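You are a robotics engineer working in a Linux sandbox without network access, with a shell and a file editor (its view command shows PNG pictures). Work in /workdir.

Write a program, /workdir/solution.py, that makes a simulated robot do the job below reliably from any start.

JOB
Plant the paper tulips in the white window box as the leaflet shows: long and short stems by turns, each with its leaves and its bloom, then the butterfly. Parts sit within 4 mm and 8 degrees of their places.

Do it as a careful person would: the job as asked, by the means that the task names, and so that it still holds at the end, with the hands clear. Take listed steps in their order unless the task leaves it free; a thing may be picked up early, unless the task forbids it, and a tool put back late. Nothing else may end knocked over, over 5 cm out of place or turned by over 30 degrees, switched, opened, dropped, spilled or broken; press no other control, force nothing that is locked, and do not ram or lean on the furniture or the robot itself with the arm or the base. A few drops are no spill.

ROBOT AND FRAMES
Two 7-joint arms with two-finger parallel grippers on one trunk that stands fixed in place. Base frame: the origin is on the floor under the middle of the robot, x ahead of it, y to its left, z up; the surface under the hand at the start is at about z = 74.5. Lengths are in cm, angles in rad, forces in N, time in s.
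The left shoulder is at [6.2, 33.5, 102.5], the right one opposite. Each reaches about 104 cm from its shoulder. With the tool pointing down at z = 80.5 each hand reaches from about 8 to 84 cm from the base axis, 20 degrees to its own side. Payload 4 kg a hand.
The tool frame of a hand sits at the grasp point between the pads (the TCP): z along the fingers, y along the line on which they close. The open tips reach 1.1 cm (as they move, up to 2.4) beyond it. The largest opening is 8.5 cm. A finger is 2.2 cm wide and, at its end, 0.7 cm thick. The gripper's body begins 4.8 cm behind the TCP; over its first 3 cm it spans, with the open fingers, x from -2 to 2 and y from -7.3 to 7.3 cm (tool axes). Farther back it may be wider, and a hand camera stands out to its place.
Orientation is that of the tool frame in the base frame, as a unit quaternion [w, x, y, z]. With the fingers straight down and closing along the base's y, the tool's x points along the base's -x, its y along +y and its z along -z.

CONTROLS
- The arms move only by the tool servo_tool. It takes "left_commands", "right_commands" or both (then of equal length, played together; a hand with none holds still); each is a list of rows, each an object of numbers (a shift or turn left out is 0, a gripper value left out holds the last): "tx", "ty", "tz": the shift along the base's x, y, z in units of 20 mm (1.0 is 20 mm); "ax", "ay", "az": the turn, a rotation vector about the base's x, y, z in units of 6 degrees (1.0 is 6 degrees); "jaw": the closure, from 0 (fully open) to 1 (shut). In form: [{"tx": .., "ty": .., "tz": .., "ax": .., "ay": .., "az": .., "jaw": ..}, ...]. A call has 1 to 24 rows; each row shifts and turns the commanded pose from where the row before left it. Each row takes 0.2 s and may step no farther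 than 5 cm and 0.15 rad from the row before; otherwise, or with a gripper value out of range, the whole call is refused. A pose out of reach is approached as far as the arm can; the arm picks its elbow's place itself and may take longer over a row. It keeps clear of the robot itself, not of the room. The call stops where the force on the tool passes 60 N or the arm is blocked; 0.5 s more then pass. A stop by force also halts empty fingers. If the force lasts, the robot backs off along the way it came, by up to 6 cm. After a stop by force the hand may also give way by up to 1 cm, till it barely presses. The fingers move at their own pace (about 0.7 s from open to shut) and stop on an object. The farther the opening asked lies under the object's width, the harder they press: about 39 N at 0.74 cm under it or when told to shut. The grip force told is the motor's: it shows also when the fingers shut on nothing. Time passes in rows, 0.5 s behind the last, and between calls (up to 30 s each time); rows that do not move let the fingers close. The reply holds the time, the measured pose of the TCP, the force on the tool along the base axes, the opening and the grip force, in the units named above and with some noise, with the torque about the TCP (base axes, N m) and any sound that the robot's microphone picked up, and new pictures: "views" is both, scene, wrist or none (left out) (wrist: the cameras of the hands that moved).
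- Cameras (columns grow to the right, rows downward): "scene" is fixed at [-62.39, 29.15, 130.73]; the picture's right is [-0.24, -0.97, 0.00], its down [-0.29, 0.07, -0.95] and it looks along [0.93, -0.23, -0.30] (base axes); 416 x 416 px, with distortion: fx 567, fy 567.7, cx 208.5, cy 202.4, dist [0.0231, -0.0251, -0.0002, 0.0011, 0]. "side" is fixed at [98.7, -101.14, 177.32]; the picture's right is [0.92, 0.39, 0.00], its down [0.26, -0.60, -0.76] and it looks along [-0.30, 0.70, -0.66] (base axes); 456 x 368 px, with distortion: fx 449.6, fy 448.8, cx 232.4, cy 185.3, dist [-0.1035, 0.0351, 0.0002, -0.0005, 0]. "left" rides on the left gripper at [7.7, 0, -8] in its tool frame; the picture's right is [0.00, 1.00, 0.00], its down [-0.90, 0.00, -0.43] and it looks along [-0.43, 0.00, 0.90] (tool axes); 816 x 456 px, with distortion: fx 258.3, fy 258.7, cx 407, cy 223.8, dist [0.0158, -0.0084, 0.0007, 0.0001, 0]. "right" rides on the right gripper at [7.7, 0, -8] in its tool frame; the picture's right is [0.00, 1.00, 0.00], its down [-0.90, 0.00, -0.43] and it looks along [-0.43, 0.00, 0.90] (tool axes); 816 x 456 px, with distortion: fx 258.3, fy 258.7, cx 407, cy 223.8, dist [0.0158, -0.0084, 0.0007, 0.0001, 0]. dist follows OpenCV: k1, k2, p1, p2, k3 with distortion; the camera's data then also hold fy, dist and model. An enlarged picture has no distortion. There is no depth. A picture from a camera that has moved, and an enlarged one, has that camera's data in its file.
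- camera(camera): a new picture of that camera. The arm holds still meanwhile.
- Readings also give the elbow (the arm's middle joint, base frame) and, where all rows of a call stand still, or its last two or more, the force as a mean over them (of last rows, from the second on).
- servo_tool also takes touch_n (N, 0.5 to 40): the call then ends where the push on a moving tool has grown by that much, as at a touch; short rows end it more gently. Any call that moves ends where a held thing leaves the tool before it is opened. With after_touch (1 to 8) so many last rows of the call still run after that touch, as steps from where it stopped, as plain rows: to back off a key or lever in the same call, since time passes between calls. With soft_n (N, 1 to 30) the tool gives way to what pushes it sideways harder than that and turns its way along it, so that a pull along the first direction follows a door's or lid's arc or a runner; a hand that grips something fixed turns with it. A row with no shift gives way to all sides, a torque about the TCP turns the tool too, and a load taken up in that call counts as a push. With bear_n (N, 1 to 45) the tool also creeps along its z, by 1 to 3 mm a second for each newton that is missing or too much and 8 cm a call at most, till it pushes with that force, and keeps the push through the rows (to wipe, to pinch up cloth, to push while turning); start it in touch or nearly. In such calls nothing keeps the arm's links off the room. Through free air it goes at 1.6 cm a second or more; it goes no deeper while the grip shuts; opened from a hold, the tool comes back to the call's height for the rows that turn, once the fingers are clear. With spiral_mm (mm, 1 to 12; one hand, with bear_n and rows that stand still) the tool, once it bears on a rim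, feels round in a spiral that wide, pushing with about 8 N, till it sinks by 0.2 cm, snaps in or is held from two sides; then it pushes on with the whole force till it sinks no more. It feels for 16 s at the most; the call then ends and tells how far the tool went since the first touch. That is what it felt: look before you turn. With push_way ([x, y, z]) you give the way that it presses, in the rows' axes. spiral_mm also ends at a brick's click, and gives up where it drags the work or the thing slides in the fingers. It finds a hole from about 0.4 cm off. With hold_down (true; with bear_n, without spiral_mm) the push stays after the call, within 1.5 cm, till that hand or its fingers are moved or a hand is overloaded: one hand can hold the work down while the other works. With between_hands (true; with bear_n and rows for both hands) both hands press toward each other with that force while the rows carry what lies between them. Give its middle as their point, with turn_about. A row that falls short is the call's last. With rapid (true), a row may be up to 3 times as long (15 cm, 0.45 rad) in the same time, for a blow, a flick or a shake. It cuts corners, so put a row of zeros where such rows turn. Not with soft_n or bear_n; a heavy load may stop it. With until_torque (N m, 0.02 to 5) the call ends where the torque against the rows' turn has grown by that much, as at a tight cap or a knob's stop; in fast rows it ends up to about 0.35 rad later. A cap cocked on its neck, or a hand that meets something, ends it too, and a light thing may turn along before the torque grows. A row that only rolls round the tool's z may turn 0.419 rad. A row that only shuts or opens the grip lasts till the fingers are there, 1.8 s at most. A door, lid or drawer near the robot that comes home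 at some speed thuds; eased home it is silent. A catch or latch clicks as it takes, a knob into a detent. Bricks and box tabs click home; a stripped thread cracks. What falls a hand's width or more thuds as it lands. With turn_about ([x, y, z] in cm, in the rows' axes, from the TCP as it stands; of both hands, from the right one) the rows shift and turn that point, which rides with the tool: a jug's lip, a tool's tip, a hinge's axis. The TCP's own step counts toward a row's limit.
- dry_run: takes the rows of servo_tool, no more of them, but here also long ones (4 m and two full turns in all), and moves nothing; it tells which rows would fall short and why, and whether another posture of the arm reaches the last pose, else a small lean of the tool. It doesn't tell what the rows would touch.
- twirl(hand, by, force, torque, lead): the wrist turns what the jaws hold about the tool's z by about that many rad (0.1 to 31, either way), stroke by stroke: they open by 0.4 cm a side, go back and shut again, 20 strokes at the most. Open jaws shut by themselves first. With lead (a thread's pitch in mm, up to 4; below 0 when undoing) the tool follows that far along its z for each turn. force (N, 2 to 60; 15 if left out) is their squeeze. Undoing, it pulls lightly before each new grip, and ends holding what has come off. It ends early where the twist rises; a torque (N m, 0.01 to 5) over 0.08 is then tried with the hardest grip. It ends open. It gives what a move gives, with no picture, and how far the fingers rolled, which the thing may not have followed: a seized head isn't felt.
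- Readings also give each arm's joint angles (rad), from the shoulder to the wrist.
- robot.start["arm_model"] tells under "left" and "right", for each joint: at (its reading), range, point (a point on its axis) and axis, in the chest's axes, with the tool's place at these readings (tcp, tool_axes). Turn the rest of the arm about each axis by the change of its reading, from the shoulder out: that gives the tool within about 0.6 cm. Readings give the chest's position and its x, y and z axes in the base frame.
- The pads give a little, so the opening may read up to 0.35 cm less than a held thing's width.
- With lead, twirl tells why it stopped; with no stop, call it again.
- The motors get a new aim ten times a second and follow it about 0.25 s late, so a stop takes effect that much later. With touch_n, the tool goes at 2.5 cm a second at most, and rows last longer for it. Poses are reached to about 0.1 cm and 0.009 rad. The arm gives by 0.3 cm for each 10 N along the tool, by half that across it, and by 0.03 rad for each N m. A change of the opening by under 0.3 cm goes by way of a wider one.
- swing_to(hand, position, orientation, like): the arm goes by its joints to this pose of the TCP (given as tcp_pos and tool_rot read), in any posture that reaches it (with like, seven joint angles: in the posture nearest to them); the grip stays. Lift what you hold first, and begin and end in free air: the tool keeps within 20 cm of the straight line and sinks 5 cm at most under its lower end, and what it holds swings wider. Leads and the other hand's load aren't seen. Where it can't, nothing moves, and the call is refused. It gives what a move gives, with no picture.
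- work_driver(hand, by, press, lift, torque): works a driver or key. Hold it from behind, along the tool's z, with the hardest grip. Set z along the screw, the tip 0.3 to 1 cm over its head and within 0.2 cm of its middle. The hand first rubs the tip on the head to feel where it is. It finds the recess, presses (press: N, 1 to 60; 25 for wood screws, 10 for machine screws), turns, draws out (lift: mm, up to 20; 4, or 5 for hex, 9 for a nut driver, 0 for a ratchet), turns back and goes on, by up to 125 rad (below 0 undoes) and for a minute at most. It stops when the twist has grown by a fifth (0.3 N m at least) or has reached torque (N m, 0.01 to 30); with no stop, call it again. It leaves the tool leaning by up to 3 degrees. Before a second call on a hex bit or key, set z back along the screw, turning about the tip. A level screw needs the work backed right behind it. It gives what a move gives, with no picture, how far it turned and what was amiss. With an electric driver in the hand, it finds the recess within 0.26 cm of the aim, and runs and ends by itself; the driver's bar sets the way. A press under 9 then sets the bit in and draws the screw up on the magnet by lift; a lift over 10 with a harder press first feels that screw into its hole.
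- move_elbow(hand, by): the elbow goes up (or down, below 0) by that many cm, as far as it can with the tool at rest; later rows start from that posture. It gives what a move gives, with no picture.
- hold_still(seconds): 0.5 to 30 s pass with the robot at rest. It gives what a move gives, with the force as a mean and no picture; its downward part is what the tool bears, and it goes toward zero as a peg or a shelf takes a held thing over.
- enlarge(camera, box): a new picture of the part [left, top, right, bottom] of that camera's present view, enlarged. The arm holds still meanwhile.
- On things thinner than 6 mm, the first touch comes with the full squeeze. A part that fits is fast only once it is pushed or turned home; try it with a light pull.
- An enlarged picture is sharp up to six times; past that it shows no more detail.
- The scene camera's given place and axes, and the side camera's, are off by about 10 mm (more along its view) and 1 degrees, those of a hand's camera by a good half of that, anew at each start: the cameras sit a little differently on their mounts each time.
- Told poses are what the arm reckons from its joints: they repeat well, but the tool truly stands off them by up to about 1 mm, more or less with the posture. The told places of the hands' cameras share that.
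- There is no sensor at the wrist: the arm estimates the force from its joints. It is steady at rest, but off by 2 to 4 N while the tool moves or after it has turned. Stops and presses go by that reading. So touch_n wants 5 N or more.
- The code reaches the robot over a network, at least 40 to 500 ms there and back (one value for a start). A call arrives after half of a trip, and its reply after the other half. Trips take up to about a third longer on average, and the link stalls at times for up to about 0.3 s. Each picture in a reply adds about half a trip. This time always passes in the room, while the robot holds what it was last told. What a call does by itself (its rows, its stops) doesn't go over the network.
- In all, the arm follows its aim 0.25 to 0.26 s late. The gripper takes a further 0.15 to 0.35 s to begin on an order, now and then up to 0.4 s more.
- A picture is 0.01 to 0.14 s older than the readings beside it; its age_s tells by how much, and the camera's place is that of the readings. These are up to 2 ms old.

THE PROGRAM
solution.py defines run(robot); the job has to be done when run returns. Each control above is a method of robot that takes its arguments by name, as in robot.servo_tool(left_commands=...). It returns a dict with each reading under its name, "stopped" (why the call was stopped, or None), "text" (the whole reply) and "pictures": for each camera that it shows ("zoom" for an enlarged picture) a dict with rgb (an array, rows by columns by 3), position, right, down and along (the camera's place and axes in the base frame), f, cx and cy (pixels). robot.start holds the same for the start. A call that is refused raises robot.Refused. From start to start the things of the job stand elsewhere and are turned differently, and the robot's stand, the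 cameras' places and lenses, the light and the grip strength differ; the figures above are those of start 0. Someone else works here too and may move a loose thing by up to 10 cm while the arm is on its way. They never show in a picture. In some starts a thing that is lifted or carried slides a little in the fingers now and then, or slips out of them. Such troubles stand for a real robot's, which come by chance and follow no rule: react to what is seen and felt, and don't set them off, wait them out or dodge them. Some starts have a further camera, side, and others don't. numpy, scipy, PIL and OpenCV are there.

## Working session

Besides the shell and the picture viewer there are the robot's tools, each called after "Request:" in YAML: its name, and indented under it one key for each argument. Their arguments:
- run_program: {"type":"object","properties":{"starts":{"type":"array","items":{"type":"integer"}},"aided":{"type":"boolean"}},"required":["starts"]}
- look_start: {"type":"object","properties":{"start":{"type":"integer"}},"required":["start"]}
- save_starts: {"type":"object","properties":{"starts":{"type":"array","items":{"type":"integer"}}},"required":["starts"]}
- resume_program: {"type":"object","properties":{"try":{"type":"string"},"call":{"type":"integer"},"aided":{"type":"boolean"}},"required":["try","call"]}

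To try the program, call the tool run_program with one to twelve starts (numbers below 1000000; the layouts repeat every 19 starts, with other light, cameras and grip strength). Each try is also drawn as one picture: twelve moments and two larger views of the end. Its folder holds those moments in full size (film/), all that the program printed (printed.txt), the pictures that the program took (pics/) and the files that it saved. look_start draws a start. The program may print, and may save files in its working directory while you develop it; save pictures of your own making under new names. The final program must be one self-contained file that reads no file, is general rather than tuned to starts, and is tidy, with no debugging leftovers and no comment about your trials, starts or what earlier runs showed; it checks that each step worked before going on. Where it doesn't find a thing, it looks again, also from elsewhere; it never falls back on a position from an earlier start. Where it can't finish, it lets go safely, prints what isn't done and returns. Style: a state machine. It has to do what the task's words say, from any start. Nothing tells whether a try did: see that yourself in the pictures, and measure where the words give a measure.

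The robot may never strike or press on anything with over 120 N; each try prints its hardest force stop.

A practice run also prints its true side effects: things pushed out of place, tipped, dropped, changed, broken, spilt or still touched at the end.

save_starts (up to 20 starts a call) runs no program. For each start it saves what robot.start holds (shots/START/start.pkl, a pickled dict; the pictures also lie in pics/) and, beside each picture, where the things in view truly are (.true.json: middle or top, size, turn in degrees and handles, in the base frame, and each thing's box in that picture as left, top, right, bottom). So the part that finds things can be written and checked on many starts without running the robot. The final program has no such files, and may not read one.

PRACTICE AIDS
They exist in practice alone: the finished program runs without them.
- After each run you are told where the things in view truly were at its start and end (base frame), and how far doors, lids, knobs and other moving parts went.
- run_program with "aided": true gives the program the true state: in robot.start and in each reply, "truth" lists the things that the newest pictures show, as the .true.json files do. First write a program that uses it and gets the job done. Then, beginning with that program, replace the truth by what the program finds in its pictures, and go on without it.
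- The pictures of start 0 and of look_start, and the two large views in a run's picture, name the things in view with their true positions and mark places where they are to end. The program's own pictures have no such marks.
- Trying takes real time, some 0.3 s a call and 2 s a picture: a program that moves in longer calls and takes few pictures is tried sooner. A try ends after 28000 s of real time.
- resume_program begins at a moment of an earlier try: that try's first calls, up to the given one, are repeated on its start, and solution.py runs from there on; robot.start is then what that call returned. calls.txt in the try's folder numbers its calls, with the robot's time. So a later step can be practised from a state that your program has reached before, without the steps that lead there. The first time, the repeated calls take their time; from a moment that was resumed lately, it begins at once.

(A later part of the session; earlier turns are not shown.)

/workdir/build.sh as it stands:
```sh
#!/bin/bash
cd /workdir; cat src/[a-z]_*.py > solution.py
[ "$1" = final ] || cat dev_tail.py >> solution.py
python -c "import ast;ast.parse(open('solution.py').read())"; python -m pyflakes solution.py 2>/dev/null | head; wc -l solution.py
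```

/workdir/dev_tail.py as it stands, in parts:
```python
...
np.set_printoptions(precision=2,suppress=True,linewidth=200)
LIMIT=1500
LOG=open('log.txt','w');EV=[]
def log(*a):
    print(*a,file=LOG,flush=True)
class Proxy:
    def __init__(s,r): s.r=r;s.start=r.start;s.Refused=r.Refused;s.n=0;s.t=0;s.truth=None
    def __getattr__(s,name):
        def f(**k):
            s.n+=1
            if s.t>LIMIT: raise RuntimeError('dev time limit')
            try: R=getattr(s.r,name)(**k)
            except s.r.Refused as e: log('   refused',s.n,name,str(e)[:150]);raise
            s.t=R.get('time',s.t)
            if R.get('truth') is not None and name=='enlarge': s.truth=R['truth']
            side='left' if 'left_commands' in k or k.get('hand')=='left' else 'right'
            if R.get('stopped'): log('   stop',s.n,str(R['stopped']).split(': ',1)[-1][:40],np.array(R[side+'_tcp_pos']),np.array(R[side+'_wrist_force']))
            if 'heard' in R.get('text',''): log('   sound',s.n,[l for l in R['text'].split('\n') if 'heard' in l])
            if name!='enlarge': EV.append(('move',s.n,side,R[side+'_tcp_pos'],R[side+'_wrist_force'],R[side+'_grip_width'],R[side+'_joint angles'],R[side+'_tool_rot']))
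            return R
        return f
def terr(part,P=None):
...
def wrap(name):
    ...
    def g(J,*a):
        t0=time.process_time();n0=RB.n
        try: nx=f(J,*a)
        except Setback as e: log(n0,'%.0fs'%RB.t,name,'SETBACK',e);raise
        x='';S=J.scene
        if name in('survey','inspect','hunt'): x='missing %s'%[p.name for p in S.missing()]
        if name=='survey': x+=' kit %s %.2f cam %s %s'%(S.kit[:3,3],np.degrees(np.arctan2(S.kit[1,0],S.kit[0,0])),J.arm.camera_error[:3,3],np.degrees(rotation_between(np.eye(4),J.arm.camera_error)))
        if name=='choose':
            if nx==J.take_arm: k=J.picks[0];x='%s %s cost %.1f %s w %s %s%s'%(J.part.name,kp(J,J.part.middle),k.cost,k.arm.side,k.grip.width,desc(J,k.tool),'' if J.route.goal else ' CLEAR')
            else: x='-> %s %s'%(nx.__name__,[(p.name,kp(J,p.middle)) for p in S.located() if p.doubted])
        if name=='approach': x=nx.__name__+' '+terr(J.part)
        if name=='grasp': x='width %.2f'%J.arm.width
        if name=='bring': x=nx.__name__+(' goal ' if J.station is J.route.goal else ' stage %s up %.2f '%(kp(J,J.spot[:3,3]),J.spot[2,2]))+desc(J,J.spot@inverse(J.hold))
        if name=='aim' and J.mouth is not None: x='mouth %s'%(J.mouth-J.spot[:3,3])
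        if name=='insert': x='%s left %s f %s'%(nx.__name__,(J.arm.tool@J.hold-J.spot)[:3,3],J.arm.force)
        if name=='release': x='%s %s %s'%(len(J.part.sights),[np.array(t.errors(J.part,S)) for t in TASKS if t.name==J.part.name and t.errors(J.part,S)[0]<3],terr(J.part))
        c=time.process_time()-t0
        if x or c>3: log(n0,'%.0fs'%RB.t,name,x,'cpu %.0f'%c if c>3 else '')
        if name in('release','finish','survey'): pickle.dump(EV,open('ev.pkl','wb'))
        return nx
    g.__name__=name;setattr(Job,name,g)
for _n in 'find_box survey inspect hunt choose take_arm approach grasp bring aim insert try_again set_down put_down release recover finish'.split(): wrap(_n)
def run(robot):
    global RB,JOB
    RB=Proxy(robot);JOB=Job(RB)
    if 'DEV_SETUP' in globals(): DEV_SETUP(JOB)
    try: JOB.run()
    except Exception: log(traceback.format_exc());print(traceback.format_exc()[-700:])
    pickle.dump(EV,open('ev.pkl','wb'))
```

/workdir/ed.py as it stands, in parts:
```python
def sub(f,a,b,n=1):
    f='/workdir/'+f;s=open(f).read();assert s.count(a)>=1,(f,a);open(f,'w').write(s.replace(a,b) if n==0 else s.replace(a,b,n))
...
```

```bash
cd /workdir; cat src/j_job.py
```

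```text
# ---------------------------------------------------------------------------------------------
# The job

STATE_LIMIT, TRIES_A_TASK, HUNTS_IN_A_ROW = 700, 14, 3
PARKING = {"right": (24, -52, 114), "left": (24, 52, 114)}
OVERVIEWS = [((40, -14, 114), 15, 25), ((58, -16, 114), 15, 30), ((44, -6, 114), 0, 0),
             ((44, -20, 114), -20, 30), ((44, 0, 114), 45, 30), ((34, -8, 112), 10, 10)]
PROBES = [[np.zeros(3), *(carry(spin, radius * X) for spin in turns_about_z(count))]
          for radius, count in ((0, 0), (0.25, 6), (0.45, 8))]


class Job:
    """The state machine. Each state is a method that returns the next one."""

    def __init__(self, robot):
        self.scene = Scene()
        self.arms = [Arm(robot, "right"), Arm(robot, "left")]
        self.tries = Counter()
        self.views, self.hunts, self.surveys = [], 0, 0
        self.reviewed, self.cleared, self.foreseen = set(), set(), set()
        self.route = self.picks = self.pick = None
        self.failed = []
        self.hold = self.station = self.spot = self.mouth = None
        self.misses = self.mishaps = 0

    def run(self):
        state = self.clear_hands
        for count in range(STATE_LIMIT + 20):
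            if count >= STATE_LIMIT and self.hold is None:
                state = self.finish
            try:
                state = state()
            except Setback as setback:
                print(f"{state.__name__}: {setback}")
                state = self.recover
            if state is None:
                return

    @property
    def part(self):
        return self.route.part

    # Finding things

    def clear_hands(self):
        for arm in self.arms:
            arm.glide([moved(arm.tool, (PARKING[arm.side][2] - arm.tool[2, 3]) * Z)], opening=2.0)
        left = self.arms[1]
        left.parked = left.glide([pose(PARKING["left"], left.tool[:3, :3])])
        return self.find_box

    def find_box(self):
        self.scene.kit = None
        self.surveys += 1
        for overview in OVERVIEWS[self.surveys - 1:]:
            try:
                self.arm.travel(hand_pose(*overview), self.scene.obstacles())
            except NoWay:
                continue
            self.views = [self.arm.photograph()]
            self.scene.kit = find_kit(self.views[0])
            if self.scene.kit is not None:
                return self.survey
        print("the window box is not in sight")
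        return self.finish

    def survey(self):
        scene = self.scene
        self.views = tour(self.arm, scene, table_points(scene), 6, self.views)
        self.views += tour(self.arm, scene, carry(scene.kit, HOLES), 6)
        scene.kit = calibrate(self.arm, self.views, scene.kit, HOLES, kit_is_known=False)
        reconsider(scene, self.views)
        return self.choose

    def inspect(self):
        """Looks afresh at the doubted parts and round them."""
        around = [carry(spin, 7 * X) for spin in turns_about_z(6)]
        doubted = [part for part in self.scene.located() if part.doubted]
        points = np.vstack([np.vstack([Shape.thin_out(part.points, 1.8), part.middle + around]) for part in doubted])
        self.views, self.hunts = tour(self.arm, self.scene, points, 3), 0
        reconsider(self.scene, self.views)
        return self.choose

    def hunt(self):
        """Looks for the missing parts all over the table."""
        self.hunts += 1
        self.views = tour(self.arm, self.scene, table_points(self.scene), 4, self.views[-10:])
        reconsider(self.scene, self.views)
        return self.choose

    # Deciding

    def choose(self):
        scene = self.scene
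        if any(part.doubted for part in scene.located()):
            return self.inspect
        if scene.missing() and self.hunts < HUNTS_IN_A_ROW:
            return self.hunt
        for task in TASKS:
            if not task.doer(scene) and (not task.stem or task.stem.doer(scene)) and self.tries[task] < TRIES_A_TASK:
                self.tries[task] += 1
                return self.plan(task)
        return self.finish

    def plan(self, task):
        scene, goal = self.scene, self.scene.kit @ task.place
        spare = [part for part in scene.located(but=[other.doer(scene) for other in TASKS]) if part.name == task.name]
        askew = [part for part in spare if length((part.place - goal)[:2, 3]) < 1.5]
        for part in set(askew) - self.reviewed:
            self.reviewed.add(part)
            part.doubted = True
            return self.inspect
        routes = [Route(scene, self.arms, part, goal) for part in askew or spare]
        self.route, self.picks = self.best_of(routes, roundabout=False)
        if not self.picks or self.picks[0].cost > 6:
            self.route, self.picks = self.best_of(routes, roundabout=True)
        in_the_way = routes and self.in_the_way((self.route or routes[0]).part, goal, bool(self.picks))
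        if in_the_way:
            self.cleared.add(in_the_way)
            route, picks = self.best_of([Route(scene, self.arms, in_the_way)], roundabout=True)
            if picks:
                self.route, self.picks = route, picks
        if not self.picks:
            self.tries[task] = TRIES_A_TASK
            raise Setback(f"no way to fetch a {task.name}")
        return self.take_arm

    def best_of(self, routes, roundabout):
        best = None, []
        for route in routes:
            picks = route.picks(roundabout, self.failed)
            if picks and (not best[1] or picks[0].cost < best[1][0].cost):
                best = route, picks
            if roundabout and picks and picks[0].cost < 15:
                break
        return best

    def in_the_way(self, part, goal, can_be_picked):
        """A part that has to be moved before this one is planted, or None."""
        scene = self.scene
        above = part_above(scene, part, part.place, part.points[:, 2].min() + 1) or part_above(scene, part, goal, 0)
        if above:
            return above
        loose = [other for other in scene.located(but=[part, *(task.doer(scene) for task in TASKS)]) if other.shape not in STEMS]
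        if not can_be_picked:
            near = [other for other in loose if length(other.middle - part.middle) < 10 and other not in self.cleared]
            return min(near, key=lambda other: length(other.middle - part.middle), default=None)
        for other in loose:
            if other not in self.foreseen:
                self.foreseen.add(other)
                if self.will_be_walled_in(other):
                    return other
        return None

    def will_be_walled_in(self, part):
        """Whether the parts that are planted before this one will leave the hand no good grip on it."""
        scene = self.scene
        last = max(number for number, task in enumerate(TASKS) if task.name == part.name)
        planted = [carry(scene.kit @ task.place, task.shape.points) for task in TASKS[:last]]
        costs = []
        for more in (planted, ()):
            obstacles = scene.obstacles(but=scene.parts, more=more)
            station = Station.at(part.place, part.shape, obstacles)
            grips = grips_for(part.shape)
            cost = access(self.arms, part.shape, [station], grips, obstacles)[1][:, 0].min(-1)
            costs.append((cost + [[grip.cost + arm.reluctance for grip in grips] for arm in self.arms]).min())
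        return costs[0] > costs[1] + 4

    # Fetching a part

    def take_arm(self):
        """Parks the other arm, and calibrates this one's camera when it is first used."""
        wanted = self.picks[0].arm
        if wanted is not self.arm:
            self.park(self.arm)
            self.arm = wanted
        if not wanted.calibrated:
            holes, views = free_holes(self.scene), []
            for count in (5, 3, 3):
                views = tour(wanted, self.scene, carry(self.scene.kit, holes), count, views)
                try:
                    calibrate(wanted, views, self.scene.kit, holes, kit_is_known=True)
                    return self.approach
                except Setback as setback:
                    print(f"{wanted.side} camera: {setback}")
            self.park(wanted)
            self.arms.remove(wanted)
            return self.choose
        return self.approach

    def park(self, arm):
        if not arm.parked:
            for heading in (0, 90, -90, 180):
                try:
                    arm.travel(hand_pose(PARKING[arm.side], heading, 0), self.scene.obstacles())
                except NoWay:
                    continue
                arm.parked = True
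                return
            raise NoWay(f"no way to park the {arm.side} arm")

    def approach(self):
        """Brings the open fingers before the part."""
        arm = self.arm
        for self.pick in (pick for pick in self.picks if pick.arm is arm and pick.cost < self.picks[0].cost + 4):
            tool, rise = self.pick.tool, self.pick.station.rise
            try:
                arm.travel(backed(tool, STAND_OFF), self.scene.obstacles(), self.pick.grip.opening, then=[tool, moved(tool, rise * Z)])
                return self.verify
            except NoWay:
                self.failed.append(self.pick)
        raise NoWay(f"no way to the {self.part.name}")

    def verify(self):
        """Checks that the part and its neighbours are still in their places, and trims the pick."""
        part, scene, planned = self.part, self.scene, self.part.place
        view = look(self.arm, scene)
        if part.sights and not part.doubted:
            part.place = part.shape.most_like(refit(part, planned, part.sights, scene), planned)
            tally = Sight(view, part, part.place, scene).tally(part.place, 0.1 + part.leeway)
            part.doubted = tally.shown > 0.2 and not tally.confirms
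        if any(other.doubted for other in scene.located()) or part.shape.distance(planned, part.place) > 0.7:
            return self.choose
        if part.shape not in STEMS or part.place[2, 2] > 0.95:
            self.pick.tool = part.place @ inverse(planned) @ self.pick.tool
        return self.grasp

    def grasp(self):
        arm, part, tool, grip = self.arm, self.part, self.pick.tool, self.pick.grip
        self.failed.append(self.pick)
        arm.glide([backed(tool, STAND_OFF - 1)], pace=1.0)
        arm.settle(backed(tool, STAND_OFF - 1), np.zeros(3), 0.12)
        part.doubted = True
        if not arm.glide([tool], pace=0.5, touch_n=10):
            raise Setback(f"the fingers met something before the {part.name}")
        arm.settle(tool, np.zeros(3), 0.12)
        arm.set_fingers(grip.width - 0.7)
        if not self.grips_something() or arm.width > grip.width + 0.6:
            raise Setback(f"the fingers did not close on the {part.name}")
        if part.shape not in RODS and part.place[2, 2] > 0.99:
            part.place = fit_gripped(arm.photograph(part.points), part, self.scene)
        self.hold, self.misses, self.mishaps = inverse(arm.tool) @ part.place, 0, 0
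        part.doubted, part.sights, part.leeway = False, [], 0
        self.reviewed.discard(part)
        return self.lift

    def lift(self):
        if not self.arm.glide([moved(self.arm.tool, (self.pick.station.rise + 0.5) * Z)], pace=0.5, touch_n=25):
            raise Setback(f"the {self.part.name} did not come up freely")
        self.see_hold(close=False)
        return self.bring

    def grips_something(self):
        return self.arm.width > self.arm.opening + 0.12

    def see_hold(self, close):
        """Measures how the part sits in the fingers. Returns the view."""
        arm, part = self.arm, self.part
        arm.play([{"tx": 0.0}])
        part.place = arm.tool @ self.hold
        if not self.grips_something():
            raise Setback(f"the {part.name} has slipped out")
        for enlarged in ([True, False] if close else [False]):
            view = arm.photograph([*part.points, *self.points_to_aim_by()]) if enlarged else look(arm, self.scene, part)
            place = fit_held(view, part, self.scene)
            if place is not None:
                if close or part.shape.distance(place, part.place) > 1.2:
                    part.place, self.hold = place, inverse(arm.tool) @ place
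                return view
        raise Setback(f"the {part.name} does not show in the fingers")

    def points_to_aim_by(self):
        mouth = self.scene.mouth(self.part, self.spot)
        return [] if mouth is None else mouth + 0.8 * SIGNS * (1, 1, 0)

    # Putting it in its place

    def bring(self):
        """Carries the part to above its goal, else to a way station, else back to where it was."""
        arm, part, origin = self.arm, self.part, self.pick.station
        grip = Grip(inverse(self.hold), self.pick.grip.width, for_planting=self.pick.grip.for_planting and self.misses < len(PROBES))
        load = carry(self.hold, part.shape.points)
        for station, tool in chain(self.route.drops(arm, grip), [(origin, origin.place @ grip.hold)]):
            self.station, self.spot = station, tool @ self.hold
            try:
                arm.travel(self.hover(), self.route.obstacles, load=load, then=[tool, backed(tool, STAND_OFF)])
            except NoWay:
                continue
            if station is not origin and self.pick in self.failed:
                self.failed.remove(self.pick)
            self.misses = 0
            return self.aim
        return self.put_down

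    def hover(self):
        """The tool pose that holds the part above its spot; a rod so high that its hole shows."""
        in_hole = self.part.shape in RODS and self.scene.mouth(self.part, self.spot) is not None
        return moved(self.spot, (self.station.rise + (2.0 if in_hole else 0.3)) * Z) @ inverse(self.hold)

    def aim(self):
        """Looks closely at the part above its spot, and sets it straight."""
        arm, part, scene = self.arm, self.part, self.scene
        for _ in range(3):
            expected = self.hold
            view = self.see_hold(close=True)
            if part.shape.distance(self.hold, expected) < 1.0:
                break
            tool = self.spot @ inverse(self.hold)
            if self.route.obstacles.hand_gap(np.array([tool, self.hover()]), self.pick.grip.opening).min() < 0.15:
                return self.bring
            arm.travel(self.hover(), self.route.obstacles, load=carry(self.hold, part.shape.points))
        self.mouth = scene.mouth(part, self.spot)
        if self.mouth is not None and part.shape in RODS:
            pixel = hole_pixel(view, self.mouth, 0.35)
            if pixel is not None:
                self.mouth = view.on_level(pixel[None], self.mouth[2])[0]
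        return self.set_down if self.mouth is None else self.insert

    def insert(self):
        """Feels the part into its hole or onto its stem, and pushes it home."""
        arm, part = self.arm, self.part
        home, foot = self.spot @ inverse(self.hold), self.hold[:3, 3]
        entry = moved(home, self.mouth - self.spot[:3, 3])
        for probe in PROBES[self.misses]:
            above = moved(entry, probe + 0.8 * Z)
            arm.glide([above], pace=0.5, touch_n=10)
            arm.settle(above, foot)
            if arm.sink(entry[2, 3] - 1.3, 0.15, 6):
                break
            arm.glide([moved(arm.tool, (above[2, 3] - arm.tool[2, 3]) * Z)], pace=0.5)
        else:
            return self.try_again
        return self.push_home

    def push_home(self):
        """Takes the part down to its place. One that jams is held more lightly, so that it can right itself."""
        arm, part, home = self.arm, self.part, self.spot @ inverse(self.hold)
        entered = arm.tool[2, 3]
        if part.shape not in RODS:
            arm.glide([moved(home, 0.6 * Z)], pace=0.5, touch_n=10)
        for touch in (6, 12, 12):
            arm.sink(home[2, 3] + 0.5, 0.3, touch)
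            arm.sink(home[2, 3] - (0.05 if part.shape is LEAF else 0.8), 0.15, touch)
            if arm.tool[2, 3] < home[2, 3] + 0.3:
                return self.release
            if part.shape is LEAF and touch > 6 and arm.opening < arm.width - 0.4:
                arm.set_fingers(arm.width - 0.1)
        threaded = part.shape is LEAF or part.shape in RODS and arm.tool[2, 3] < entered - 0.6
        return self.release if threaded else self.try_again

    def try_again(self):
        arm = self.arm
        print(f"the {self.part.name} did not go home")
        self.misses += 1
        if not arm.glide([moved(arm.tool, (self.hover()[2, 3] - arm.tool[2, 3]) * Z)], pace=0.5, touch_n=25):
            raise Setback(f"the {self.part.name} did not come up freely")
        return self.aim if self.misses < len(PROBES) else self.bring

    def set_down(self):
        tool = self.spot @ inverse(self.hold)
        self.arm.glide([moved(tool, 0.7 * Z)], pace=0.5, touch_n=8)
        self.arm.sink(tool[2, 3] - 0.1, 0.15, 6)
        return self.release

    def put_down(self):
        """Lowers the part where the hand is, until it touches."""
        self.arm.sink(self.scene.kit[2, 3] - 3, 0.4, 6)
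        self.station = Station(self.arm.tool @ self.hold, 0)
        return self.release

    def release(self):
        """Lets go, draws back, and checks where the part is."""
        arm, part, scene = self.arm, self.part, self.scene
        part.place, self.hold = self.station.settling @ arm.tool @ self.hold, None
        arm.set_fingers(self.pick.grip.opening)
        part.doubted = True
        if not arm.glide([backed(arm.tool, STAND_OFF)], pace=0.5, touch_n=12):
            raise Setback(f"the fingers did not come away from the {part.name}")
        part.doubted, part.sights = False, []
        look(arm, scene)
        if part.sights and part.place[2, 2] > 0.97:
            part.place = refit(part, part.place, part.sights, scene)
        else:
            part.doubted = True
        return self.choose

    # Setbacks, and the end

    def recover(self):
        arm = self.arm
        if not self.arms[0].calibrated:
            return self.find_box
        if self.hold is not None:
            arm.play([{"tx": 0.0}] * 3)
            self.part.place = arm.tool @ self.hold
            self.mishaps += 1
            if self.grips_something():
                return self.bring if self.mishaps < 3 else self.put_down
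            self.hold, self.part.doubted = None, True
        if self.pick is not None and arm.width < self.pick.grip.opening - 0.4:
            arm.set_fingers(self.pick.grip.opening)
        if self.scene.obstacles().hand_gap(arm.tool[None], arm.width)[0] < 1.5:
            arm.withdraw(-STAND_OFF * arm.tool[:3, 2], self.scene.obstacles(but=self.scene.parts))
        return self.choose

    def finish(self):
        if self.scene.kit is not None:
            try:
                self.park(self.arm)
            except Setback as setback:
                print(setback)
        undone = [f"{task.name} at hole {task.hole + 1}" for task in TASKS if self.scene.kit is None or not task.doer(self.scene)]
        print("Not done: " + ", ".join(undone) if undone else "The window box is planted.")


def run(robot):
    Job(robot).run()
```

```bash
cd /workdir; cat ksim.py off.py ed.py
```

```text
"""Kinematic stand-in: the real planner and state machine, perfect perception."""
exec(open('/workdir/off.py').read())
import traceback
def world(s):
    out=[]
    for p in true_parts(s):
        t=p.t
        if p.place is None:
            R=turn(Z,t['yaw']+180)@(turn(X,-t['tilt']) if p.shape is BUTTERFLY else turn(Y,t['tilt']))
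            p.place=moved(R,np.array(t['centre'])-carry(R,(p.shape.corners.min(0)+p.shape.corners.max(0))/2))
        out.append(p)
    return out
class Refused(Exception): pass
class Fake:
    Refused=Refused
    def __init__(s,n):
        s.start=pickle.load(open(f'/workdir/shots/{n%19}/start.pkl','rb'));s.t=0;s.held=None;s.swings=0;s.log=[]
        s.j={h:np.array(s.start[h+'_joint angles']) for h in SHOULDERS};s.w={h:8.52 for h in SHOULDERS}
        s.cmd={h:arm_frames(h,s.j[h])[0] for h in SHOULDERS};s.start=s.reply();s.min=(9,);s.truth={};s.carry=[]
    def reply(s,stopped=None):
        R={'stopped':stopped}
        for h in SHOULDERS:
            T=arm_frames(h,s.j[h])[0];x,y,z,w=Rotation.from_matrix(T[:3,:3]).as_quat()
            R.update({h+'_tool_rot':[w,x,y,z],h+'_tcp_pos':T[:3,3],h+'_joint angles':s.j[h],h+'_grip_width':s.w[h],h+'_wrist_force':[0,0,0]})
        return R
    def check(s,h,tools):
        if JOB.scene.kit is None or not s.truth: return
        tools=np.array(tools);free=STATE[0] not in('grasp','lift','insert','push_home','set_down','release','try_again','put_down','nudge')
        S=Scene();S.kit=JOB.scene.kit
        for p,q in zip(S.parts,JOB.scene.parts): p.place=None if (s.held and q is s.held[0]) or (not free and q is JOB.part) else s.truth.get(q)
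        g=S.obstacles().hand_gap(tools,s.w[h],carry(s.held[1],s.held[0].shape.points) if s.held and free else None).min()
        if g<s.min[0]: s.min=(round(float(g),2),STATE[0],JOB.route and JOB.part.name)
        if s.held:
            s.truth[s.held[0]]=tools[-1]@s.held[1]
            if free: s.carry+=list(carry(inverse(S.kit),carry(tools@s.held[1],[s.held[0].shape.middle])[:,0]))
    def servo_tool(s,left_commands=None,right_commands=None,touch_n=None):
        h='left' if left_commands else 'right';tools=[];stopped=None
        for r in left_commands or right_commands:
            s.t+=0.2;g=lambda k:r.get(k,0);T=s.cmd[h];step=np.r_[2*g('tx'),2*g('ty'),2*g('tz'),np.radians(6)*np.array([g('ax'),g('ay'),g('az')])]
            assert length(step[:3])<=5 and length(step[3:])<=.15
            if 'jaw' in r:
                w=(1-r['jaw'])*FULL_OPENING
                if STATE[0]=='grasp': s.held=(JOB.part,inverse(T)@s.truth[JOB.part]);w=JOB.pick.grip.width
                elif s.held:
                    s.truth[s.held[0]]=(JOB.station.settling if JOB.station else np.eye(4))@T@s.held[1];s.held=None
                s.w[h]=w
            T=twisted(T,step,T[:3,3])
            if touch_n and s.held and STATE[0] in('push_home','set_down') and step[2]<0 and (T@s.held[1])[2,3]<JOB.spot[2,3]-.01:
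                T=moved(T,(JOB.spot[2,3]-(T@s.held[1])[2,3])*Z);stopped='touch'
            for G in straight_path([s.cmd[h],T],1.5)[1:]:
                j=s.j[h].copy()
                for _ in range(25):
                    tool,axes,points=arm_frames(h,j);e=np.r_[(G[:3,3]-tool[:3,3])/100,rotation_between(tool,G)]
                    if length(e*(5,5,5,1,1,1))<.0003: break
                    J=np.vstack([np.cross(axes,tool[:3,3]-points).T/100,axes.T]);d=J.T@np.linalg.solve(J@J.T+1e-5*np.eye(6),e)
                    j=np.clip(j+d/max(1,np.abs(d).max()/.2),JOINT_LOW,JOINT_HIGH)
                s.j[h]=j;tools.append(arm_frames(h,j)[0])
            s.cmd[h]=T
            if stopped: break
        if length(tools[-1][:3,3]-s.cmd[h][:3,3])>.5: s.log.append('short in '+STATE[0])
        s.cmd[h]=tools[-1];s.t+=.8;s.check(h,tools);return s.reply(stopped)
    def swing_to(s,hand,position,orientation,like):
        tools=np.array([arm_frames(hand,j)[0] for j in np.linspace(s.j[hand],like,25)]);p=tools[:,:3,3]
        if p[:,2].min()<min(p[0,2],p[-1,2])-5: s.log.append('refused');raise Refused('sinks')
        s.j[hand]=np.array(like);s.cmd[hand]=tools[-1];s.t+=3;s.swings+=1;s.check(hand,tools);return s.reply()
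class FakeView:
    def __init__(s,arm): s.tool,s.opening=arm.tool,arm.width
Arm.photograph=lambda s,points=None:FakeView(s)
def find_kit(v): return true_kit(N)
def calibrate(arm,views,kit,holes,kit_is_known): arm.calibrated=True;return kit
def look(arm,scene,held=None):
    for p in scene.located(): p.sights=[1]
    return FakeView(arm)
def reconsider(scene,views):
    if not RB.truth:
        W=world(N)
        for p in scene.parts:
            q=next(q for q in W if q.shape is p.shape and q.colour==p.colour);W.remove(q);RB.truth[p]=q.place
        SETUP(JOB,RB)
    for p in scene.parts: p.place,p.doubted,p.sights=RB.truth[p],False,[1]
def refit(part,place,sights,scene): return RB.truth[part]
def fit_held(view,part,scene): return RB.truth[part]@twisted(np.eye(4),RNG.normal(size=6)*(.05,.05,.05,.01,.01,.01),part.shape.core)
def fit_gripped(view,part,scene): return RB.truth[part]
def hole_pixel(*a): return None
class Sight:
    def __init__(s,*a): pass
    def tally(s,*a): return Tally(9,0,1)
STATE=[''];OUT=[];NW=[]
def kp(J,p): return carry(inverse(J.scene.kit),p).round().astype(int)
def desc(J,T):
    z=J.scene.kit[:3,:3].T@T[:3,2];return 't%d a%d'%(np.degrees(np.arccos(np.clip(-z[2],-1,1))),np.degrees(np.arctan2(z[1],z[0])))
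_tr=Arm.travel
def travel(self,goal,obstacles,opening=None,load=None,then=()):
    st=(0,self.side,self.tool,self.joints,self.width,goal,obstacles.solids.blocks,obstacles.points,opening,load,then)
    try: _tr(self,goal,obstacles,opening,load,then)
    except NoWay: OUT.append('  NOWAY%d %s'%(len(NW),STATE[0]));NW.append(st);raise
Arm.travel=travel
def wrap(name):
    f=getattr(Job,name)
    def g(J):
        STATE[0]=name;nx=f(J)
        if name=='grasp':
            k=J.pick;J.npick+=1
            if k.cost>3 or VERB: OUT.append('  pick %s%s %s c%.1f w%.1f %s%s'%(J.part.name,kp(J,J.part.middle),k.arm.side[0],k.cost,k.grip.width,desc(J,k.tool),'' if J.route.goal else ' CLEAR'))
        if name=='bring' and J.station is not J.route.goal: OUT.append('    -> %s%s up%.1f %s'%('ORIGIN' if J.station is J.pick.station else '',kp(J,J.spot[:3,3]),J.spot[2,2],desc(J,J.spot@inverse(J.hold))))
        return nx
    g.__name__=name;setattr(Job,name,g)
for _n in 'clear_hands find_box survey inspect hunt choose take_arm approach verify grasp lift bring aim insert push_home try_again set_down put_down release recover finish nudge'.split():
    if hasattr(Job,_n): wrap(_n)
VERB=False
def simulate(n,setup=lambda J,R:None,seed=0,tag=''):
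    global N,RB,JOB,SETUP,RNG
    N,SETUP,RNG=n,setup,np.random.default_rng(seed);OUT.clear();NW.clear();t0=time.process_time();RB=Fake(n);JOB=Job(RB);JOB.npick=0
    import io,contextlib;buf=io.StringIO()
    with contextlib.redirect_stdout(buf):
        try: JOB.run()
        except Exception: print(traceback.format_exc()[-900:])
    c=np.array(RB.carry).reshape(-1,3);off=((c[:,0]<-24)|(c[:,1]<-23)&(c[:,0]<53)).mean() if len(c) else 0
    txt=buf.getvalue().strip().split('\n');ok='planted' in txt[-1]
    pickle.dump(NW,open(f'/workdir/tmp/nw{n}{tag}.pkl','wb'))
    head='%s L%d%s picks %d t %d swings %d gap %s carry n %d z %.0f/%.0f off %.2f cpu %d %s'%('OK ' if ok else 'BAD',n,tag,JOB.npick,RB.t,RB.swings,RB.min,len(c),c[:,2].mean() if len(c) else 0,c[:,2].max(initial=0),off,time.process_time()-t0,dict(Counter(RB.log)) or '')
    return ok,head,OUT[:24]+txt[:-1][:6]+([] if ok else txt[-1:])
if __name__=='__main__':
    for n in map(int,sys.argv[1:]):
        ok,h,o=simulate(n);print(h);print('\n'.join(o),flush=True)
import glob,pickle,json,time,sys,types
exec(''.join(open(f).read() for f in sorted(glob.glob('/workdir/src/[a-z]_*.py'))))
np.set_printoptions(precision=2,suppress=True,linewidth=190)
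def truth(s):
    T={}
    for f in glob.glob(f'/workdir/shots/{s%19}/pics/*.true.json'):
        for t in json.load(open(f))['things']: T[(t['name'],tuple(t['centre']))]=t
    return list(T.values())
def true_kit(s):
    st=[t for t in truth(s) if t['name']=='short paper stem'];yaw=st[0]['yaw'];R=turn(Z,yaw)
    c=np.mean([t['centre'] for t in st],0);c[2]=75.4
    return moved(R,c+carry(R,(14,14,0)))
def mkviews(L,arm):
    V=[]
    for d in L:
        v=View.__new__(View);v.__dict__.update({k:x for k,x in d.items() if k!='tool'});v.arm=arm;V.append(v)
    return V
def load(d,cal=True):
    arm=types.SimpleNamespace(camera_error=np.eye(4),side='right')
    V=mkviews(pickle.load(open(d+'/wide.pkl','rb')),arm);S=Scene();S.kit=find_kit(V[0])
    if cal and S.kit is not None: S.kit=calibrate(arm,V,S.kit,HOLES,False)
    return S,V,arm
RUNS=[d for d in sorted(glob.glob('/workdir/runs/01[01]_*')) if not d.endswith(('t10','t14'))]
def num(d): return int(d.split('start')[-1])
def save(name,ims,cols,scale=1.0):
    ims=[cv2.resize(np.ascontiguousarray(i[...,::-1]),None,fx=scale,fy=scale,interpolation=cv2.INTER_AREA if scale<1 else cv2.INTER_CUBIC) for i in ims]
    H=max(i.shape[0] for i in ims);W=max(i.shape[1] for i in ims);M=np.zeros(((len(ims)+cols-1)//cols*H,cols*W,3),np.uint8)
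    for k,i in enumerate(ims): M[k//cols*H:k//cols*H+i.shape[0],k%cols*W:k%cols*W+i.shape[1]]=i
    cv2.imwrite('/workdir/tmp/'+name,M)
def true_parts(s):
    out=[]
    for t in truth(s):
        n=t['name'];sh=LONG_STEM if 'long' in n else SHORT_STEM if 'short' in n else LEAF if 'leaf' in n else BLOOM if 'tulip' in n else BUTTERFLY
        col='green' if sh in (LONG_STEM,SHORT_STEM,LEAF) else n.split()[0]
        P=moved(turn(Z,t['yaw']),np.array(t['centre'])-t['size'][2]/2*Z) if t['tilt']<5 else None
        p=Part(n,sh,col,P);p.t=t;out.append(p)
    return out
def sil(v,shape,P,pieces=None):
    m=np.zeros(v.rgb.shape[:2],np.uint8)
    for pc in (pieces or shape.pieces):
        cv2.fillConvexPoly(m,cv2.convexHull(np.round(v.project(carry(P,pc))[0]*16).astype(np.int32)),1,shift=4)
    return m
def found(d):
    S,V,arm=load(d);S.kit,pl=pickle.load(open(f'/workdir/tmp/found{num(d)}.pkl','rb'))
    for p,P in zip(S.parts,pl): p.place=P
    return S,V,arm
def crop(v,S,p,P,c=None,span=9,px=220,masks=True):
    c=carry(P,p.shape.middle) if c is None else c
    q,dep=v.project(c);h=span*v.focal/dep;k=px/2/h
    if not v.contains(q,-10): return None
    M=np.array([[k,0,px/2-k*q[0]],[0,k,px/2-k*q[1]]]);im=cv2.warpAffine(v.rgb,M,(px,px),flags=cv2.INTER_CUBIC)
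    if masks:
        m=cv2.warpAffine((v.mask(p.colour)*255+v.mask('wood')*(p.shape is BUTTERFLY)*120).astype(np.uint8),M,(px,px),flags=cv2.INTER_NEAREST)
    if P is not None:
        si=Sight(v,p,P,S);pts,n,o,b,sh=si.edges(P,.45)
        for a,oo,bb in zip(v.project(pts)[0]@M[:,:2].T+M[:,2],o,b): cv2.circle(im,tuple(np.round(a).astype(int).tolist()),1,(255,255,255) if abs(oo)<.05+1.5*bb else (255,0,0),-1)
        t=si.tally(P);cv2.putText(im,'%d/%d %.2f'%(t.agreeing,t.failing,t.shown),(2,12),0,.45,(255,255,0),1)
    return np.vstack([im,np.dstack([m]*3)]) if masks else im
def events(d):
    import os
    out={}
    for e in pickle.load(open(d+'/ev.pkl','rb')):
        if e[0]=='view': out[e[1]]=e
    return out
def state(d,n,E=None):
    e=(E or events(d))[n];_,n,vd,side,kit,pl,ce,pi,tr=e[:9]
    arm=types.SimpleNamespace(camera_error=ce,side=side);v=mkviews([vd],arm)[0]
    f=sorted(glob.glob(d+'/pics/*_zoom.png'),key=lambda f:int(f.split('/')[-1].split('_')[0]))[sorted(E or events(d)).index(n)];v.rgb=cv2.imread(f)[...,::-1].copy();v.n=n
    S=Scene();S.kit=kit
    for p,P in zip(S.parts,pl): p.place=P
    return S,v,(S.parts[pi] if pi is not None else None),tr
def tpose(tr,part):
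    T=tr['things'] if isinstance(tr,dict) else tr
    key={'long':'long','shor':'short','leaf':'leaf','butt':'butterfly'}.get(part.name[:4],part.colour)
    c=carry(part.place,(part.shape.corners.min(0)+part.shape.corners.max(0))/2)
    t=min((t for t in T if key in t['name']),key=lambda t:length(np.array(t['centre'])-c))
    return t,moved(part.place,t['centre']-c)
def show(v,S,p,P,px=300,pad=1.25):
    q=v.project(carry(P,p.shape.corners))[0];c=(q.min(0)+q.max(0))/2;h=np.ptp(q,axis=0).max()/2*pad;k=px/2/h
    M=np.array([[k,0,px/2-k*c[0]],[0,k,px/2-k*c[1]]]);im=cv2.warpAffine(v.rgb,M,(px,px),flags=cv2.INTER_CUBIC)
    si=Sight(v,p,P,S);pts,n,o,b,sh=si.edges(P,.45)
    for a,oo,bb in zip(v.project(pts)[0]@M[:,:2].T+M[:,2],o,b): cv2.circle(im,tuple(np.round(a).astype(int).tolist()),1,(255,255,255) if abs(oo)<.05+1.5*bb else (255,0,0),-1)
    t=si.tally(P);cv2.putText(im,'%d %d/%d %.2f'%(v.n,t.agreeing,t.failing,t.shown),(2,12),0,.45,(255,255,0),1)
    return im
def sub(f,a,b,n=1):
    f='/workdir/'+f;s=open(f).read();assert s.count(a)>=1,(f,a);open(f,'w').write(s.replace(a,b) if n==0 else s.replace(a,b,n))
def cut(f,a,b,new):
    f='/workdir/'+f;s=open(f).read();i=s.index(a);j=s.index(b,i) if b else len(s);open(f,'w').write(s[:i]+new+s[j:])
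```

```bash
cd /workdir; python - <<'E'
from ed import *
sub('dev_tail.py',"if name=='approach': x=nx.__name__+' '+terr(J.part)","if name=='verify': x=nx.__name__+' '+terr(J.part)")
sub('dev_tail.py',"if name=='insert': x=","if name in('push_home',) or name=='insert' and nx!=J.push_home: x=")
sub('dev_tail.py',"approach grasp bring aim insert try_again","approach verify grasp lift bring aim insert push_home try_again")
sub('dev_tail.py',"class Proxy:","""_print=print
def print(*a,file=None,flush=False):
    if file is not None: return _print(*a,file=file,flush=True)
    log('PRINT',*a)
    if str(a[0]).startswith(('Not done','The window','Trace')): _print(*a)
class Proxy:""")
sub('dev_tail.py',"print(traceback.format_exc()[-700:])","_print(traceback.format_exc()[-400:])")
sub('dev_tail.py',"LIMIT=1500","LIMIT=1800")
E
./build.sh
```

```text
2254 solution.py
```

Request:
run_program:
  starts: [0,4,11,14,15,16]
  aided: true

```text
start 0: the program ran to its end; ended at 978 s after 497 calls; force stops 0; side effects: none; picture: runs/014_start0/film.png
truly, at the start (base frame, cm): long paper stem middle [42.6, 10.8, 83.4], turned -45.0 degrees; paper leaf pair middle [81.0, -33.6, 78.9], turned -104.0 degrees; red paper tulip middle [67.1, -20.4, 77.9], turned 24.0 degrees; short paper stem middle [35.5, 3.7, 81.9], turned -45.0 degrees; paper leaf pair middle [74.5, -24.9, 78.9], turned 61.0 degrees; yellow paper tulip middle [46.5, -10.5, 77.9], turned -154.0 degrees; long paper stem middle [46.1, 14.3, 83.4], turned -45.0 degrees; paper leaf pair middle [89.6, -28.6, 78.9], turned 47.0 degrees; pink paper tulip middle [69.6, -28.4, 77.9], turned -28.0 degrees; short paper stem middle [39.1, 7.2, 81.9], turned -45.0 degrees; paper leaf pair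 middle [96.7, -11.0, 78.9], turned -75.0 degrees; purple paper tulip middle [50.0, -17.5, 77.9], turned 146.0 degrees; long paper stem middle [49.7, 17.9, 83.4], turned -45.0 degrees; paper leaf pair middle [94.5, -24.5, 78.9], turned 52.0 degrees; orange paper tulip middle [57.1, -18.8, 77.9], turned 157.0 degrees; blue butterfly pick middle [50.4, 24.4, 75.9], turned 130.0 degrees
truly, at the end (base frame, cm): long paper stem middle [57.1, 5.5, 84.4], turned -54.0 degrees; paper leaf pair middle [61.0, 1.6, 83.4], turned -45.0 degrees; red paper tulip middle [57.1, 5.5, 92.9], turned 45.0 degrees; short paper stem middle [68.7, -6.2, 82.9], turned -44.0 degrees; paper leaf pair middle [64.8, -2.3, 83.4], turned 135.0 degrees; yellow paper tulip middle [61.0, 1.6, 89.9], turned -135.0 degrees; long paper stem middle [72.6, -10.1, 84.4], turned -53.0 degrees; paper leaf pair middle [57.1, 5.6, 83.4], turned 135.0 degrees; pink paper tulip middle [64.9, -2.3, 92.9], turned -45.0 degrees; short paper stem middle [61.0, 1.6, 82.9], turned -45.0 degrees; paper leaf pair middle [72.7, -10.1, 83.4], turned -45.0 degrees; purple paper tulip middle [68.8, -6.2, 89.9], turned 135.0 degrees; long paper stem middle [64.9, -2.3, 84.4], turned -43.0 degrees; paper leaf pair middle [68.8, -6.2, 83.4], turned 135.0 degrees; orange paper tulip middle [72.7, -10.0, 92.9], turned 135.0 degrees; blue butterfly pick middle [76.3, -14.5, 82.3], turned -46.0 degrees
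The window box is planted.

start 4: the program ran to its end; ended at 1289 s after 601 calls; force stops 0; side effects: none; picture: runs/014_start4/film.png
truly, at the start (base frame, cm): long paper stem middle [46.1, 7.2, 83.4], turned -45.0 degrees; paper leaf pair middle [74.3, -30.2, 78.9], turned 138.0 degrees; red paper tulip middle [64.8, -15.6, 77.9], turned 86.0 degrees; short paper stem middle [39.1, 0.2, 81.9], turned -45.0 degrees; paper leaf pair middle [85.8, -43.8, 78.0], turned 47.0 degrees; yellow paper tulip middle [45.0, -12.0, 77.9], turned 43.0 degrees; long paper stem middle [49.7, 10.8, 83.4], turned -45.0 degrees; paper leaf pair middle [91.8, -19.8, 78.9], turned 27.0 degrees; pink paper tulip middle [73.9, -22.8, 77.9], turned -162.0 degrees; short paper stem middle [42.6, 3.7, 81.9], turned -45.0 degrees; paper leaf pair middle [91.5, -36.3, 78.9], turned 97.0 degrees; purple paper tulip middle [56.4, -9.8, 77.9], turned 74.0 degrees; long paper stem middle [53.2, 14.3, 83.4], turned -45.0 degrees; paper leaf pair middle [104.7, -20.8, 78.9], turned -52.0 degrees; orange paper tulip middle [55.2, -20.7, 77.9], turned 12.0 degrees; blue butterfly pick middle [63.8, 20.5, 76.0], turned -124.0 degrees
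truly, at the end (base frame, cm): long paper stem middle [76.4, -13.4, 84.4], turned -56.0 degrees; paper leaf pair middle [64.6, -1.8, 83.4], turned 136.0 degrees; red paper tulip middle [60.7, 2.0, 92.9], turned 45.0 degrees; short paper stem middle [72.5, -9.5, 82.9], turned -40.0 degrees; paper leaf pair middle [72.5, -9.5, 83.4], turned 135.0 degrees; yellow paper tulip middle [64.7, -1.8, 89.9], turned 45.0 degrees; long paper stem middle [60.8, 2.0, 84.4], turned -41.0 degrees; paper leaf pair middle [76.5, -13.4, 83.4], turned 135.0 degrees; pink paper tulip middle [73.9, -22.8, 77.9], turned -162.0 degrees; short paper stem middle [64.7, -1.8, 82.9], turned -55.0 degrees; paper leaf pair middle [60.7, 2.0, 83.4], turned 136.0 degrees; purple paper tulip middle [72.5, -9.7, 89.9], turned 45.0 degrees; long paper stem middle [53.2, 14.3, 83.4], turned -45.0 degrees; paper leaf pair middle [104.7, -20.8, 78.9], turned -52.0 degrees; orange paper tulip middle [76.2, -13.5, 92.9], turned -45.0 degrees; blue butterfly pick middle [62.0, 21.3, 76.2], turned 73.0 degrees
Not done: long stem at hole 3, leaf pair at hole 3, pink bloom at hole 3, butterfly at hole 6

start 11: the program ran to its end; ended at 1045 s after 520 calls; force stops 0; side effects: none; picture: runs/014_start11/film.png
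truly, at the start (base frame, cm): long paper stem middle [37.7, 12.5, 83.4], turned -90.0 degrees; paper leaf pair middle [22.6, -36.4, 78.9], turned -37.0 degrees; red paper tulip middle [34.6, -23.5, 77.9], turned -50.0 degrees; short paper stem middle [27.7, 12.5, 81.9], turned -90.0 degrees; paper leaf pair middle [41.6, -37.9, 78.9], turned 54.0 degrees; yellow paper tulip middle [26.1, 3.6, 77.9], turned -6.0 degrees; long paper stem middle [42.7, 12.5, 83.4], turned -90.0 degrees; paper leaf pair middle [39.5, -46.3, 78.9], turned -143.0 degrees; pink paper tulip middle [30.4, -33.6, 77.9], turned 120.0 degrees; short paper stem middle [32.7, 12.5, 81.9], turned -90.0 degrees; paper leaf pair middle [61.5, -44.8, 78.9], turned -130.0 degrees; purple paper tulip middle [29.3, -8.0, 77.9], turned -90.0 degrees; long paper stem middle [47.7, 12.5, 83.4], turned -90.0 degrees; paper leaf pair middle [51.0, -43.9, 78.9], turned 23.0 degrees; orange paper tulip middle [29.3, -15.0, 77.9], turned -90.0 degrees; blue butterfly pick middle [35.8, -11.3, 75.9], turned 156.0 degrees
truly, at the end (base frame, cm): long paper stem middle [44.3, -23.5, 84.4], turned -88.0 degrees; paper leaf pair middle [44.2, -17.9, 83.4], turned -90.0 degrees; red paper tulip middle [44.2, -1.5, 92.9], turned -90.0 degrees; short paper stem middle [44.2, -18.0, 82.9], turned -91.0 degrees; paper leaf pair middle [44.2, -1.5, 83.4], turned 90.0 degrees; yellow paper tulip middle [44.2, -7.0, 89.9], turned 0.0 degrees; long paper stem middle [44.2, -12.5, 84.4], turned -86.0 degrees; paper leaf pair middle [44.3, -7.0, 83.4], turned -90.0 degrees; pink paper tulip middle [44.2, -12.5, 92.9], turned 90.0 degrees; short paper stem middle [44.2, -7.0, 82.9], turned -98.0 degrees; paper leaf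 pair middle [44.2, -23.5, 83.4], turned -90.0 degrees; purple paper tulip middle [44.2, -18.0, 89.9], turned -90.0 degrees; long paper stem middle [44.2, -1.5, 84.4], turned -92.0 degrees; paper leaf pair middle [44.2, -12.6, 83.4], turned 91.0 degrees; orange paper tulip middle [44.3, -23.5, 92.9], turned -89.0 degrees; blue butterfly pick middle [43.7, -29.2, 82.3], turned -92.0 degrees
The window box is planted.

start 14: the program ran to its end; ended at 1020 s after 482 calls; force stops 0; side effects: none; picture: runs/014_start14/film.png
truly, at the start (base frame, cm): long paper stem middle [37.7, 12.5, 83.4], turned -90.0 degrees; paper leaf pair middle [24.1, -15.4, 78.9], turned 78.0 degrees; red paper tulip middle [24.4, -23.0, 77.9], turned -171.0 degrees; short paper stem middle [27.7, 12.5, 81.9], turned -90.0 degrees; paper leaf pair middle [37.7, -48.9, 78.9], turned 84.0 degrees; yellow paper tulip middle [24.6, 7.8, 77.9], turned 102.0 degrees; long paper stem middle [42.7, 12.5, 83.4], turned -90.0 degrees; paper leaf pair middle [39.7, -38.6, 78.9], turned -78.0 degrees; pink paper tulip middle [35.7, -27.4, 77.9], turned 124.0 degrees; short paper stem middle [32.7, 12.5, 81.9], turned -90.0 degrees; paper leaf pair middle [47.7, -49.0, 78.9], turned 162.0 degrees; purple paper tulip middle [26.2, -2.9, 77.9], turned -143.0 degrees; long paper stem middle [47.7, 12.5, 83.4], turned -90.0 degrees; paper leaf pair middle [57.6, -42.7, 78.9], turned -125.0 degrees; orange paper tulip middle [34.8, -11.1, 77.9], turned -168.0 degrees; blue butterfly pick middle [33.7, -4.5, 75.9], turned 69.0 degrees
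truly, at the end (base frame, cm): long paper stem middle [44.2, -23.5, 84.4], turned -88.0 degrees; paper leaf pair middle [44.3, -12.4, 83.4], turned 90.0 degrees; red paper tulip middle [44.3, -1.5, 92.9], turned 179.0 degrees; short paper stem middle [44.3, -7.0, 82.9], turned -97.0 degrees; paper leaf pair middle [44.2, -1.5, 83.4], turned 93.0 degrees; yellow paper tulip middle [44.2, -7.0, 89.9], turned 90.0 degrees; long paper stem middle [44.3, -12.4, 84.4], turned -101.0 degrees; paper leaf pair middle [44.2, -7.0, 83.4], turned -88.0 degrees; pink paper tulip middle [30.8, -47.4, 77.1], turned -177.0 degrees; short paper stem middle [44.3, -18.0, 82.9], turned -77.0 degrees; paper leaf pair middle [44.2, -18.0, 83.4], turned 94.0 degrees; purple paper tulip middle [44.3, -18.0, 89.9], turned -180.0 degrees; long paper stem middle [44.3, -1.5, 84.4], turned -100.0 degrees; paper leaf pair middle [44.2, -23.4, 83.4], turned -90.0 degrees; orange paper tulip middle [44.3, -23.4, 92.9], turned -1.0 degrees; blue butterfly pick middle [43.7, -29.2, 82.3], turned -90.0 degrees
Not done: pink bloom at hole 3

start 15: the program ran to its end; ended at 1117 s after 565 calls; force stops 0; side effects: none; picture: runs/014_start15/film.png
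truly, at the start (base frame, cm): long paper stem middle [42.6, 17.9, 83.4], turned -45.0 degrees; paper leaf pair middle [64.7, -15.8, 78.9], turned -127.0 degrees; red paper tulip middle [56.4, -12.2, 77.9], turned -72.0 degrees; short paper stem middle [35.5, 10.8, 81.9], turned -45.0 degrees; paper leaf pair middle [78.9, -18.0, 78.9], turned -163.0 degrees; yellow paper tulip middle [43.0, 5.7, 77.9], turned 45.0 degrees; long paper stem middle [46.1, 21.4, 83.4], turned -45.0 degrees; paper leaf pair middle [74.4, 5.9, 78.9], turned 53.0 degrees; pink paper tulip middle [68.9, -11.2, 77.9], turned 125.0 degrees; short paper stem middle [39.1, 14.3, 81.9], turned -45.0 degrees; paper leaf pair middle [70.0, -20.6, 78.9], turned 138.0 degrees; purple paper tulip middle [49.3, -9.4, 77.9], turned -23.0 degrees; long paper stem middle [49.7, 24.9, 83.4], turned -45.0 degrees; paper leaf pair middle [88.4, -11.7, 78.9], turned 119.0 degrees; orange paper tulip middle [59.8, -5.6, 77.9], turned -105.0 degrees; blue butterfly pick middle [40.5, 24.1, 75.9], turned 126.0 degrees
truly, at the end (base frame, cm): long paper stem middle [72.6, -2.9, 84.4], turned -48.0 degrees; paper leaf pair middle [68.8, 1.0, 83.4], turned -45.0 degrees; red paper tulip middle [57.2, 12.6, 92.9], turned -45.0 degrees; short paper stem middle [68.7, 1.0, 82.9], turned -56.0 degrees; paper leaf pair middle [72.7, -3.0, 83.4], turned 135.0 degrees; yellow paper tulip middle [61.0, 8.7, 89.9], turned 45.0 degrees; long paper stem middle [64.9, 4.8, 84.4], turned -45.0 degrees; paper leaf pair middle [64.9, 4.8, 83.4], turned -46.0 degrees; pink paper tulip middle [64.8, 4.8, 92.9], turned 45.0 degrees; short paper stem middle [61.0, 8.7, 82.9], turned -62.0 degrees; paper leaf pair middle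 [57.1, 12.6, 83.4], turned 135.0 degrees; purple paper tulip middle [68.7, 1.0, 89.9], turned -46.0 degrees; long paper stem middle [57.1, 12.6, 84.4], turned -34.0 degrees; paper leaf pair middle [61.0, 8.8, 83.4], turned 135.0 degrees; orange paper tulip middle [72.6, -2.9, 92.9], turned -135.0 degrees; blue butterfly pick middle [76.3, -7.4, 82.3], turned -47.0 degrees
The window box is planted.

start 16: the program ran to its end; ended at 894 s after 469 calls; force stops 0; side effects: none; picture: runs/014_start16/film.png
truly, at the start (base frame, cm): long paper stem middle [46.1, 0.2, 83.4], turned -45.0 degrees; paper leaf pair middle [91.1, -43.5, 78.9], turned -67.0 degrees; red paper tulip middle [58.8, -29.4, 77.9], turned 114.0 degrees; short paper stem middle [39.1, -6.9, 81.9], turned -45.0 degrees; paper leaf pair middle [84.4, -37.4, 78.9], turned 120.0 degrees; yellow paper tulip middle [49.4, -9.3, 77.9], turned -21.0 degrees; long paper stem middle [49.7, 3.7, 83.4], turned -45.0 degrees; paper leaf pair middle [104.5, -24.0, 78.9], turned -150.0 degrees; pink paper tulip middle [62.6, -35.1, 77.9], turned 23.0 degrees; short paper stem middle [42.6, -3.4, 81.9], turned -45.0 degrees; paper leaf pair middle [102.7, -31.0, 78.9], turned -146.0 degrees; purple paper tulip middle [55.6, -13.6, 77.9], turned 57.0 degrees; long paper stem middle [53.2, 7.2, 83.4], turned -45.0 degrees; paper leaf pair middle [66.5, -24.0, 78.9], turned 70.0 degrees; orange paper tulip middle [61.5, -18.4, 77.9], turned -135.0 degrees; blue butterfly pick middle [34.5, -1.7, 75.7], turned -54.0 degrees
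truly, at the end (base frame, cm): long paper stem middle [68.4, -12.9, 84.4], turned -53.0 degrees; paper leaf pair middle [60.6, -5.2, 83.4], turned -45.0 degrees; red paper tulip middle [60.6, -5.1, 92.9], turned 134.0 degrees; short paper stem middle [64.6, -9.0, 82.9], turned -42.0 degrees; paper leaf pair middle [64.5, -9.0, 83.4], turned 135.0 degrees; yellow paper tulip middle [64.6, -9.0, 89.9], turned -45.0 degrees; long paper stem middle [76.2, -20.7, 84.4], turned -40.0 degrees; paper leaf pair middle [76.2, -20.7, 83.4], turned -45.0 degrees; pink paper tulip middle [68.4, -12.8, 92.9], turned -45.0 degrees; short paper stem middle [72.3, -16.8, 82.9], turned -43.0 degrees; paper leaf pair middle [72.3, -16.8, 83.4], turned -45.0 degrees; purple paper tulip middle [72.3, -16.8, 89.9], turned 45.0 degrees; long paper stem middle [60.6, -5.1, 84.4], turned -35.0 degrees; paper leaf pair middle [68.4, -12.8, 83.4], turned 135.0 degrees; orange paper tulip middle [76.2, -20.7, 92.9], turned 135.0 degrees; blue butterfly pick middle [79.8, -25.0, 82.3], turned -45.0 degrees
The window box is planted.
```

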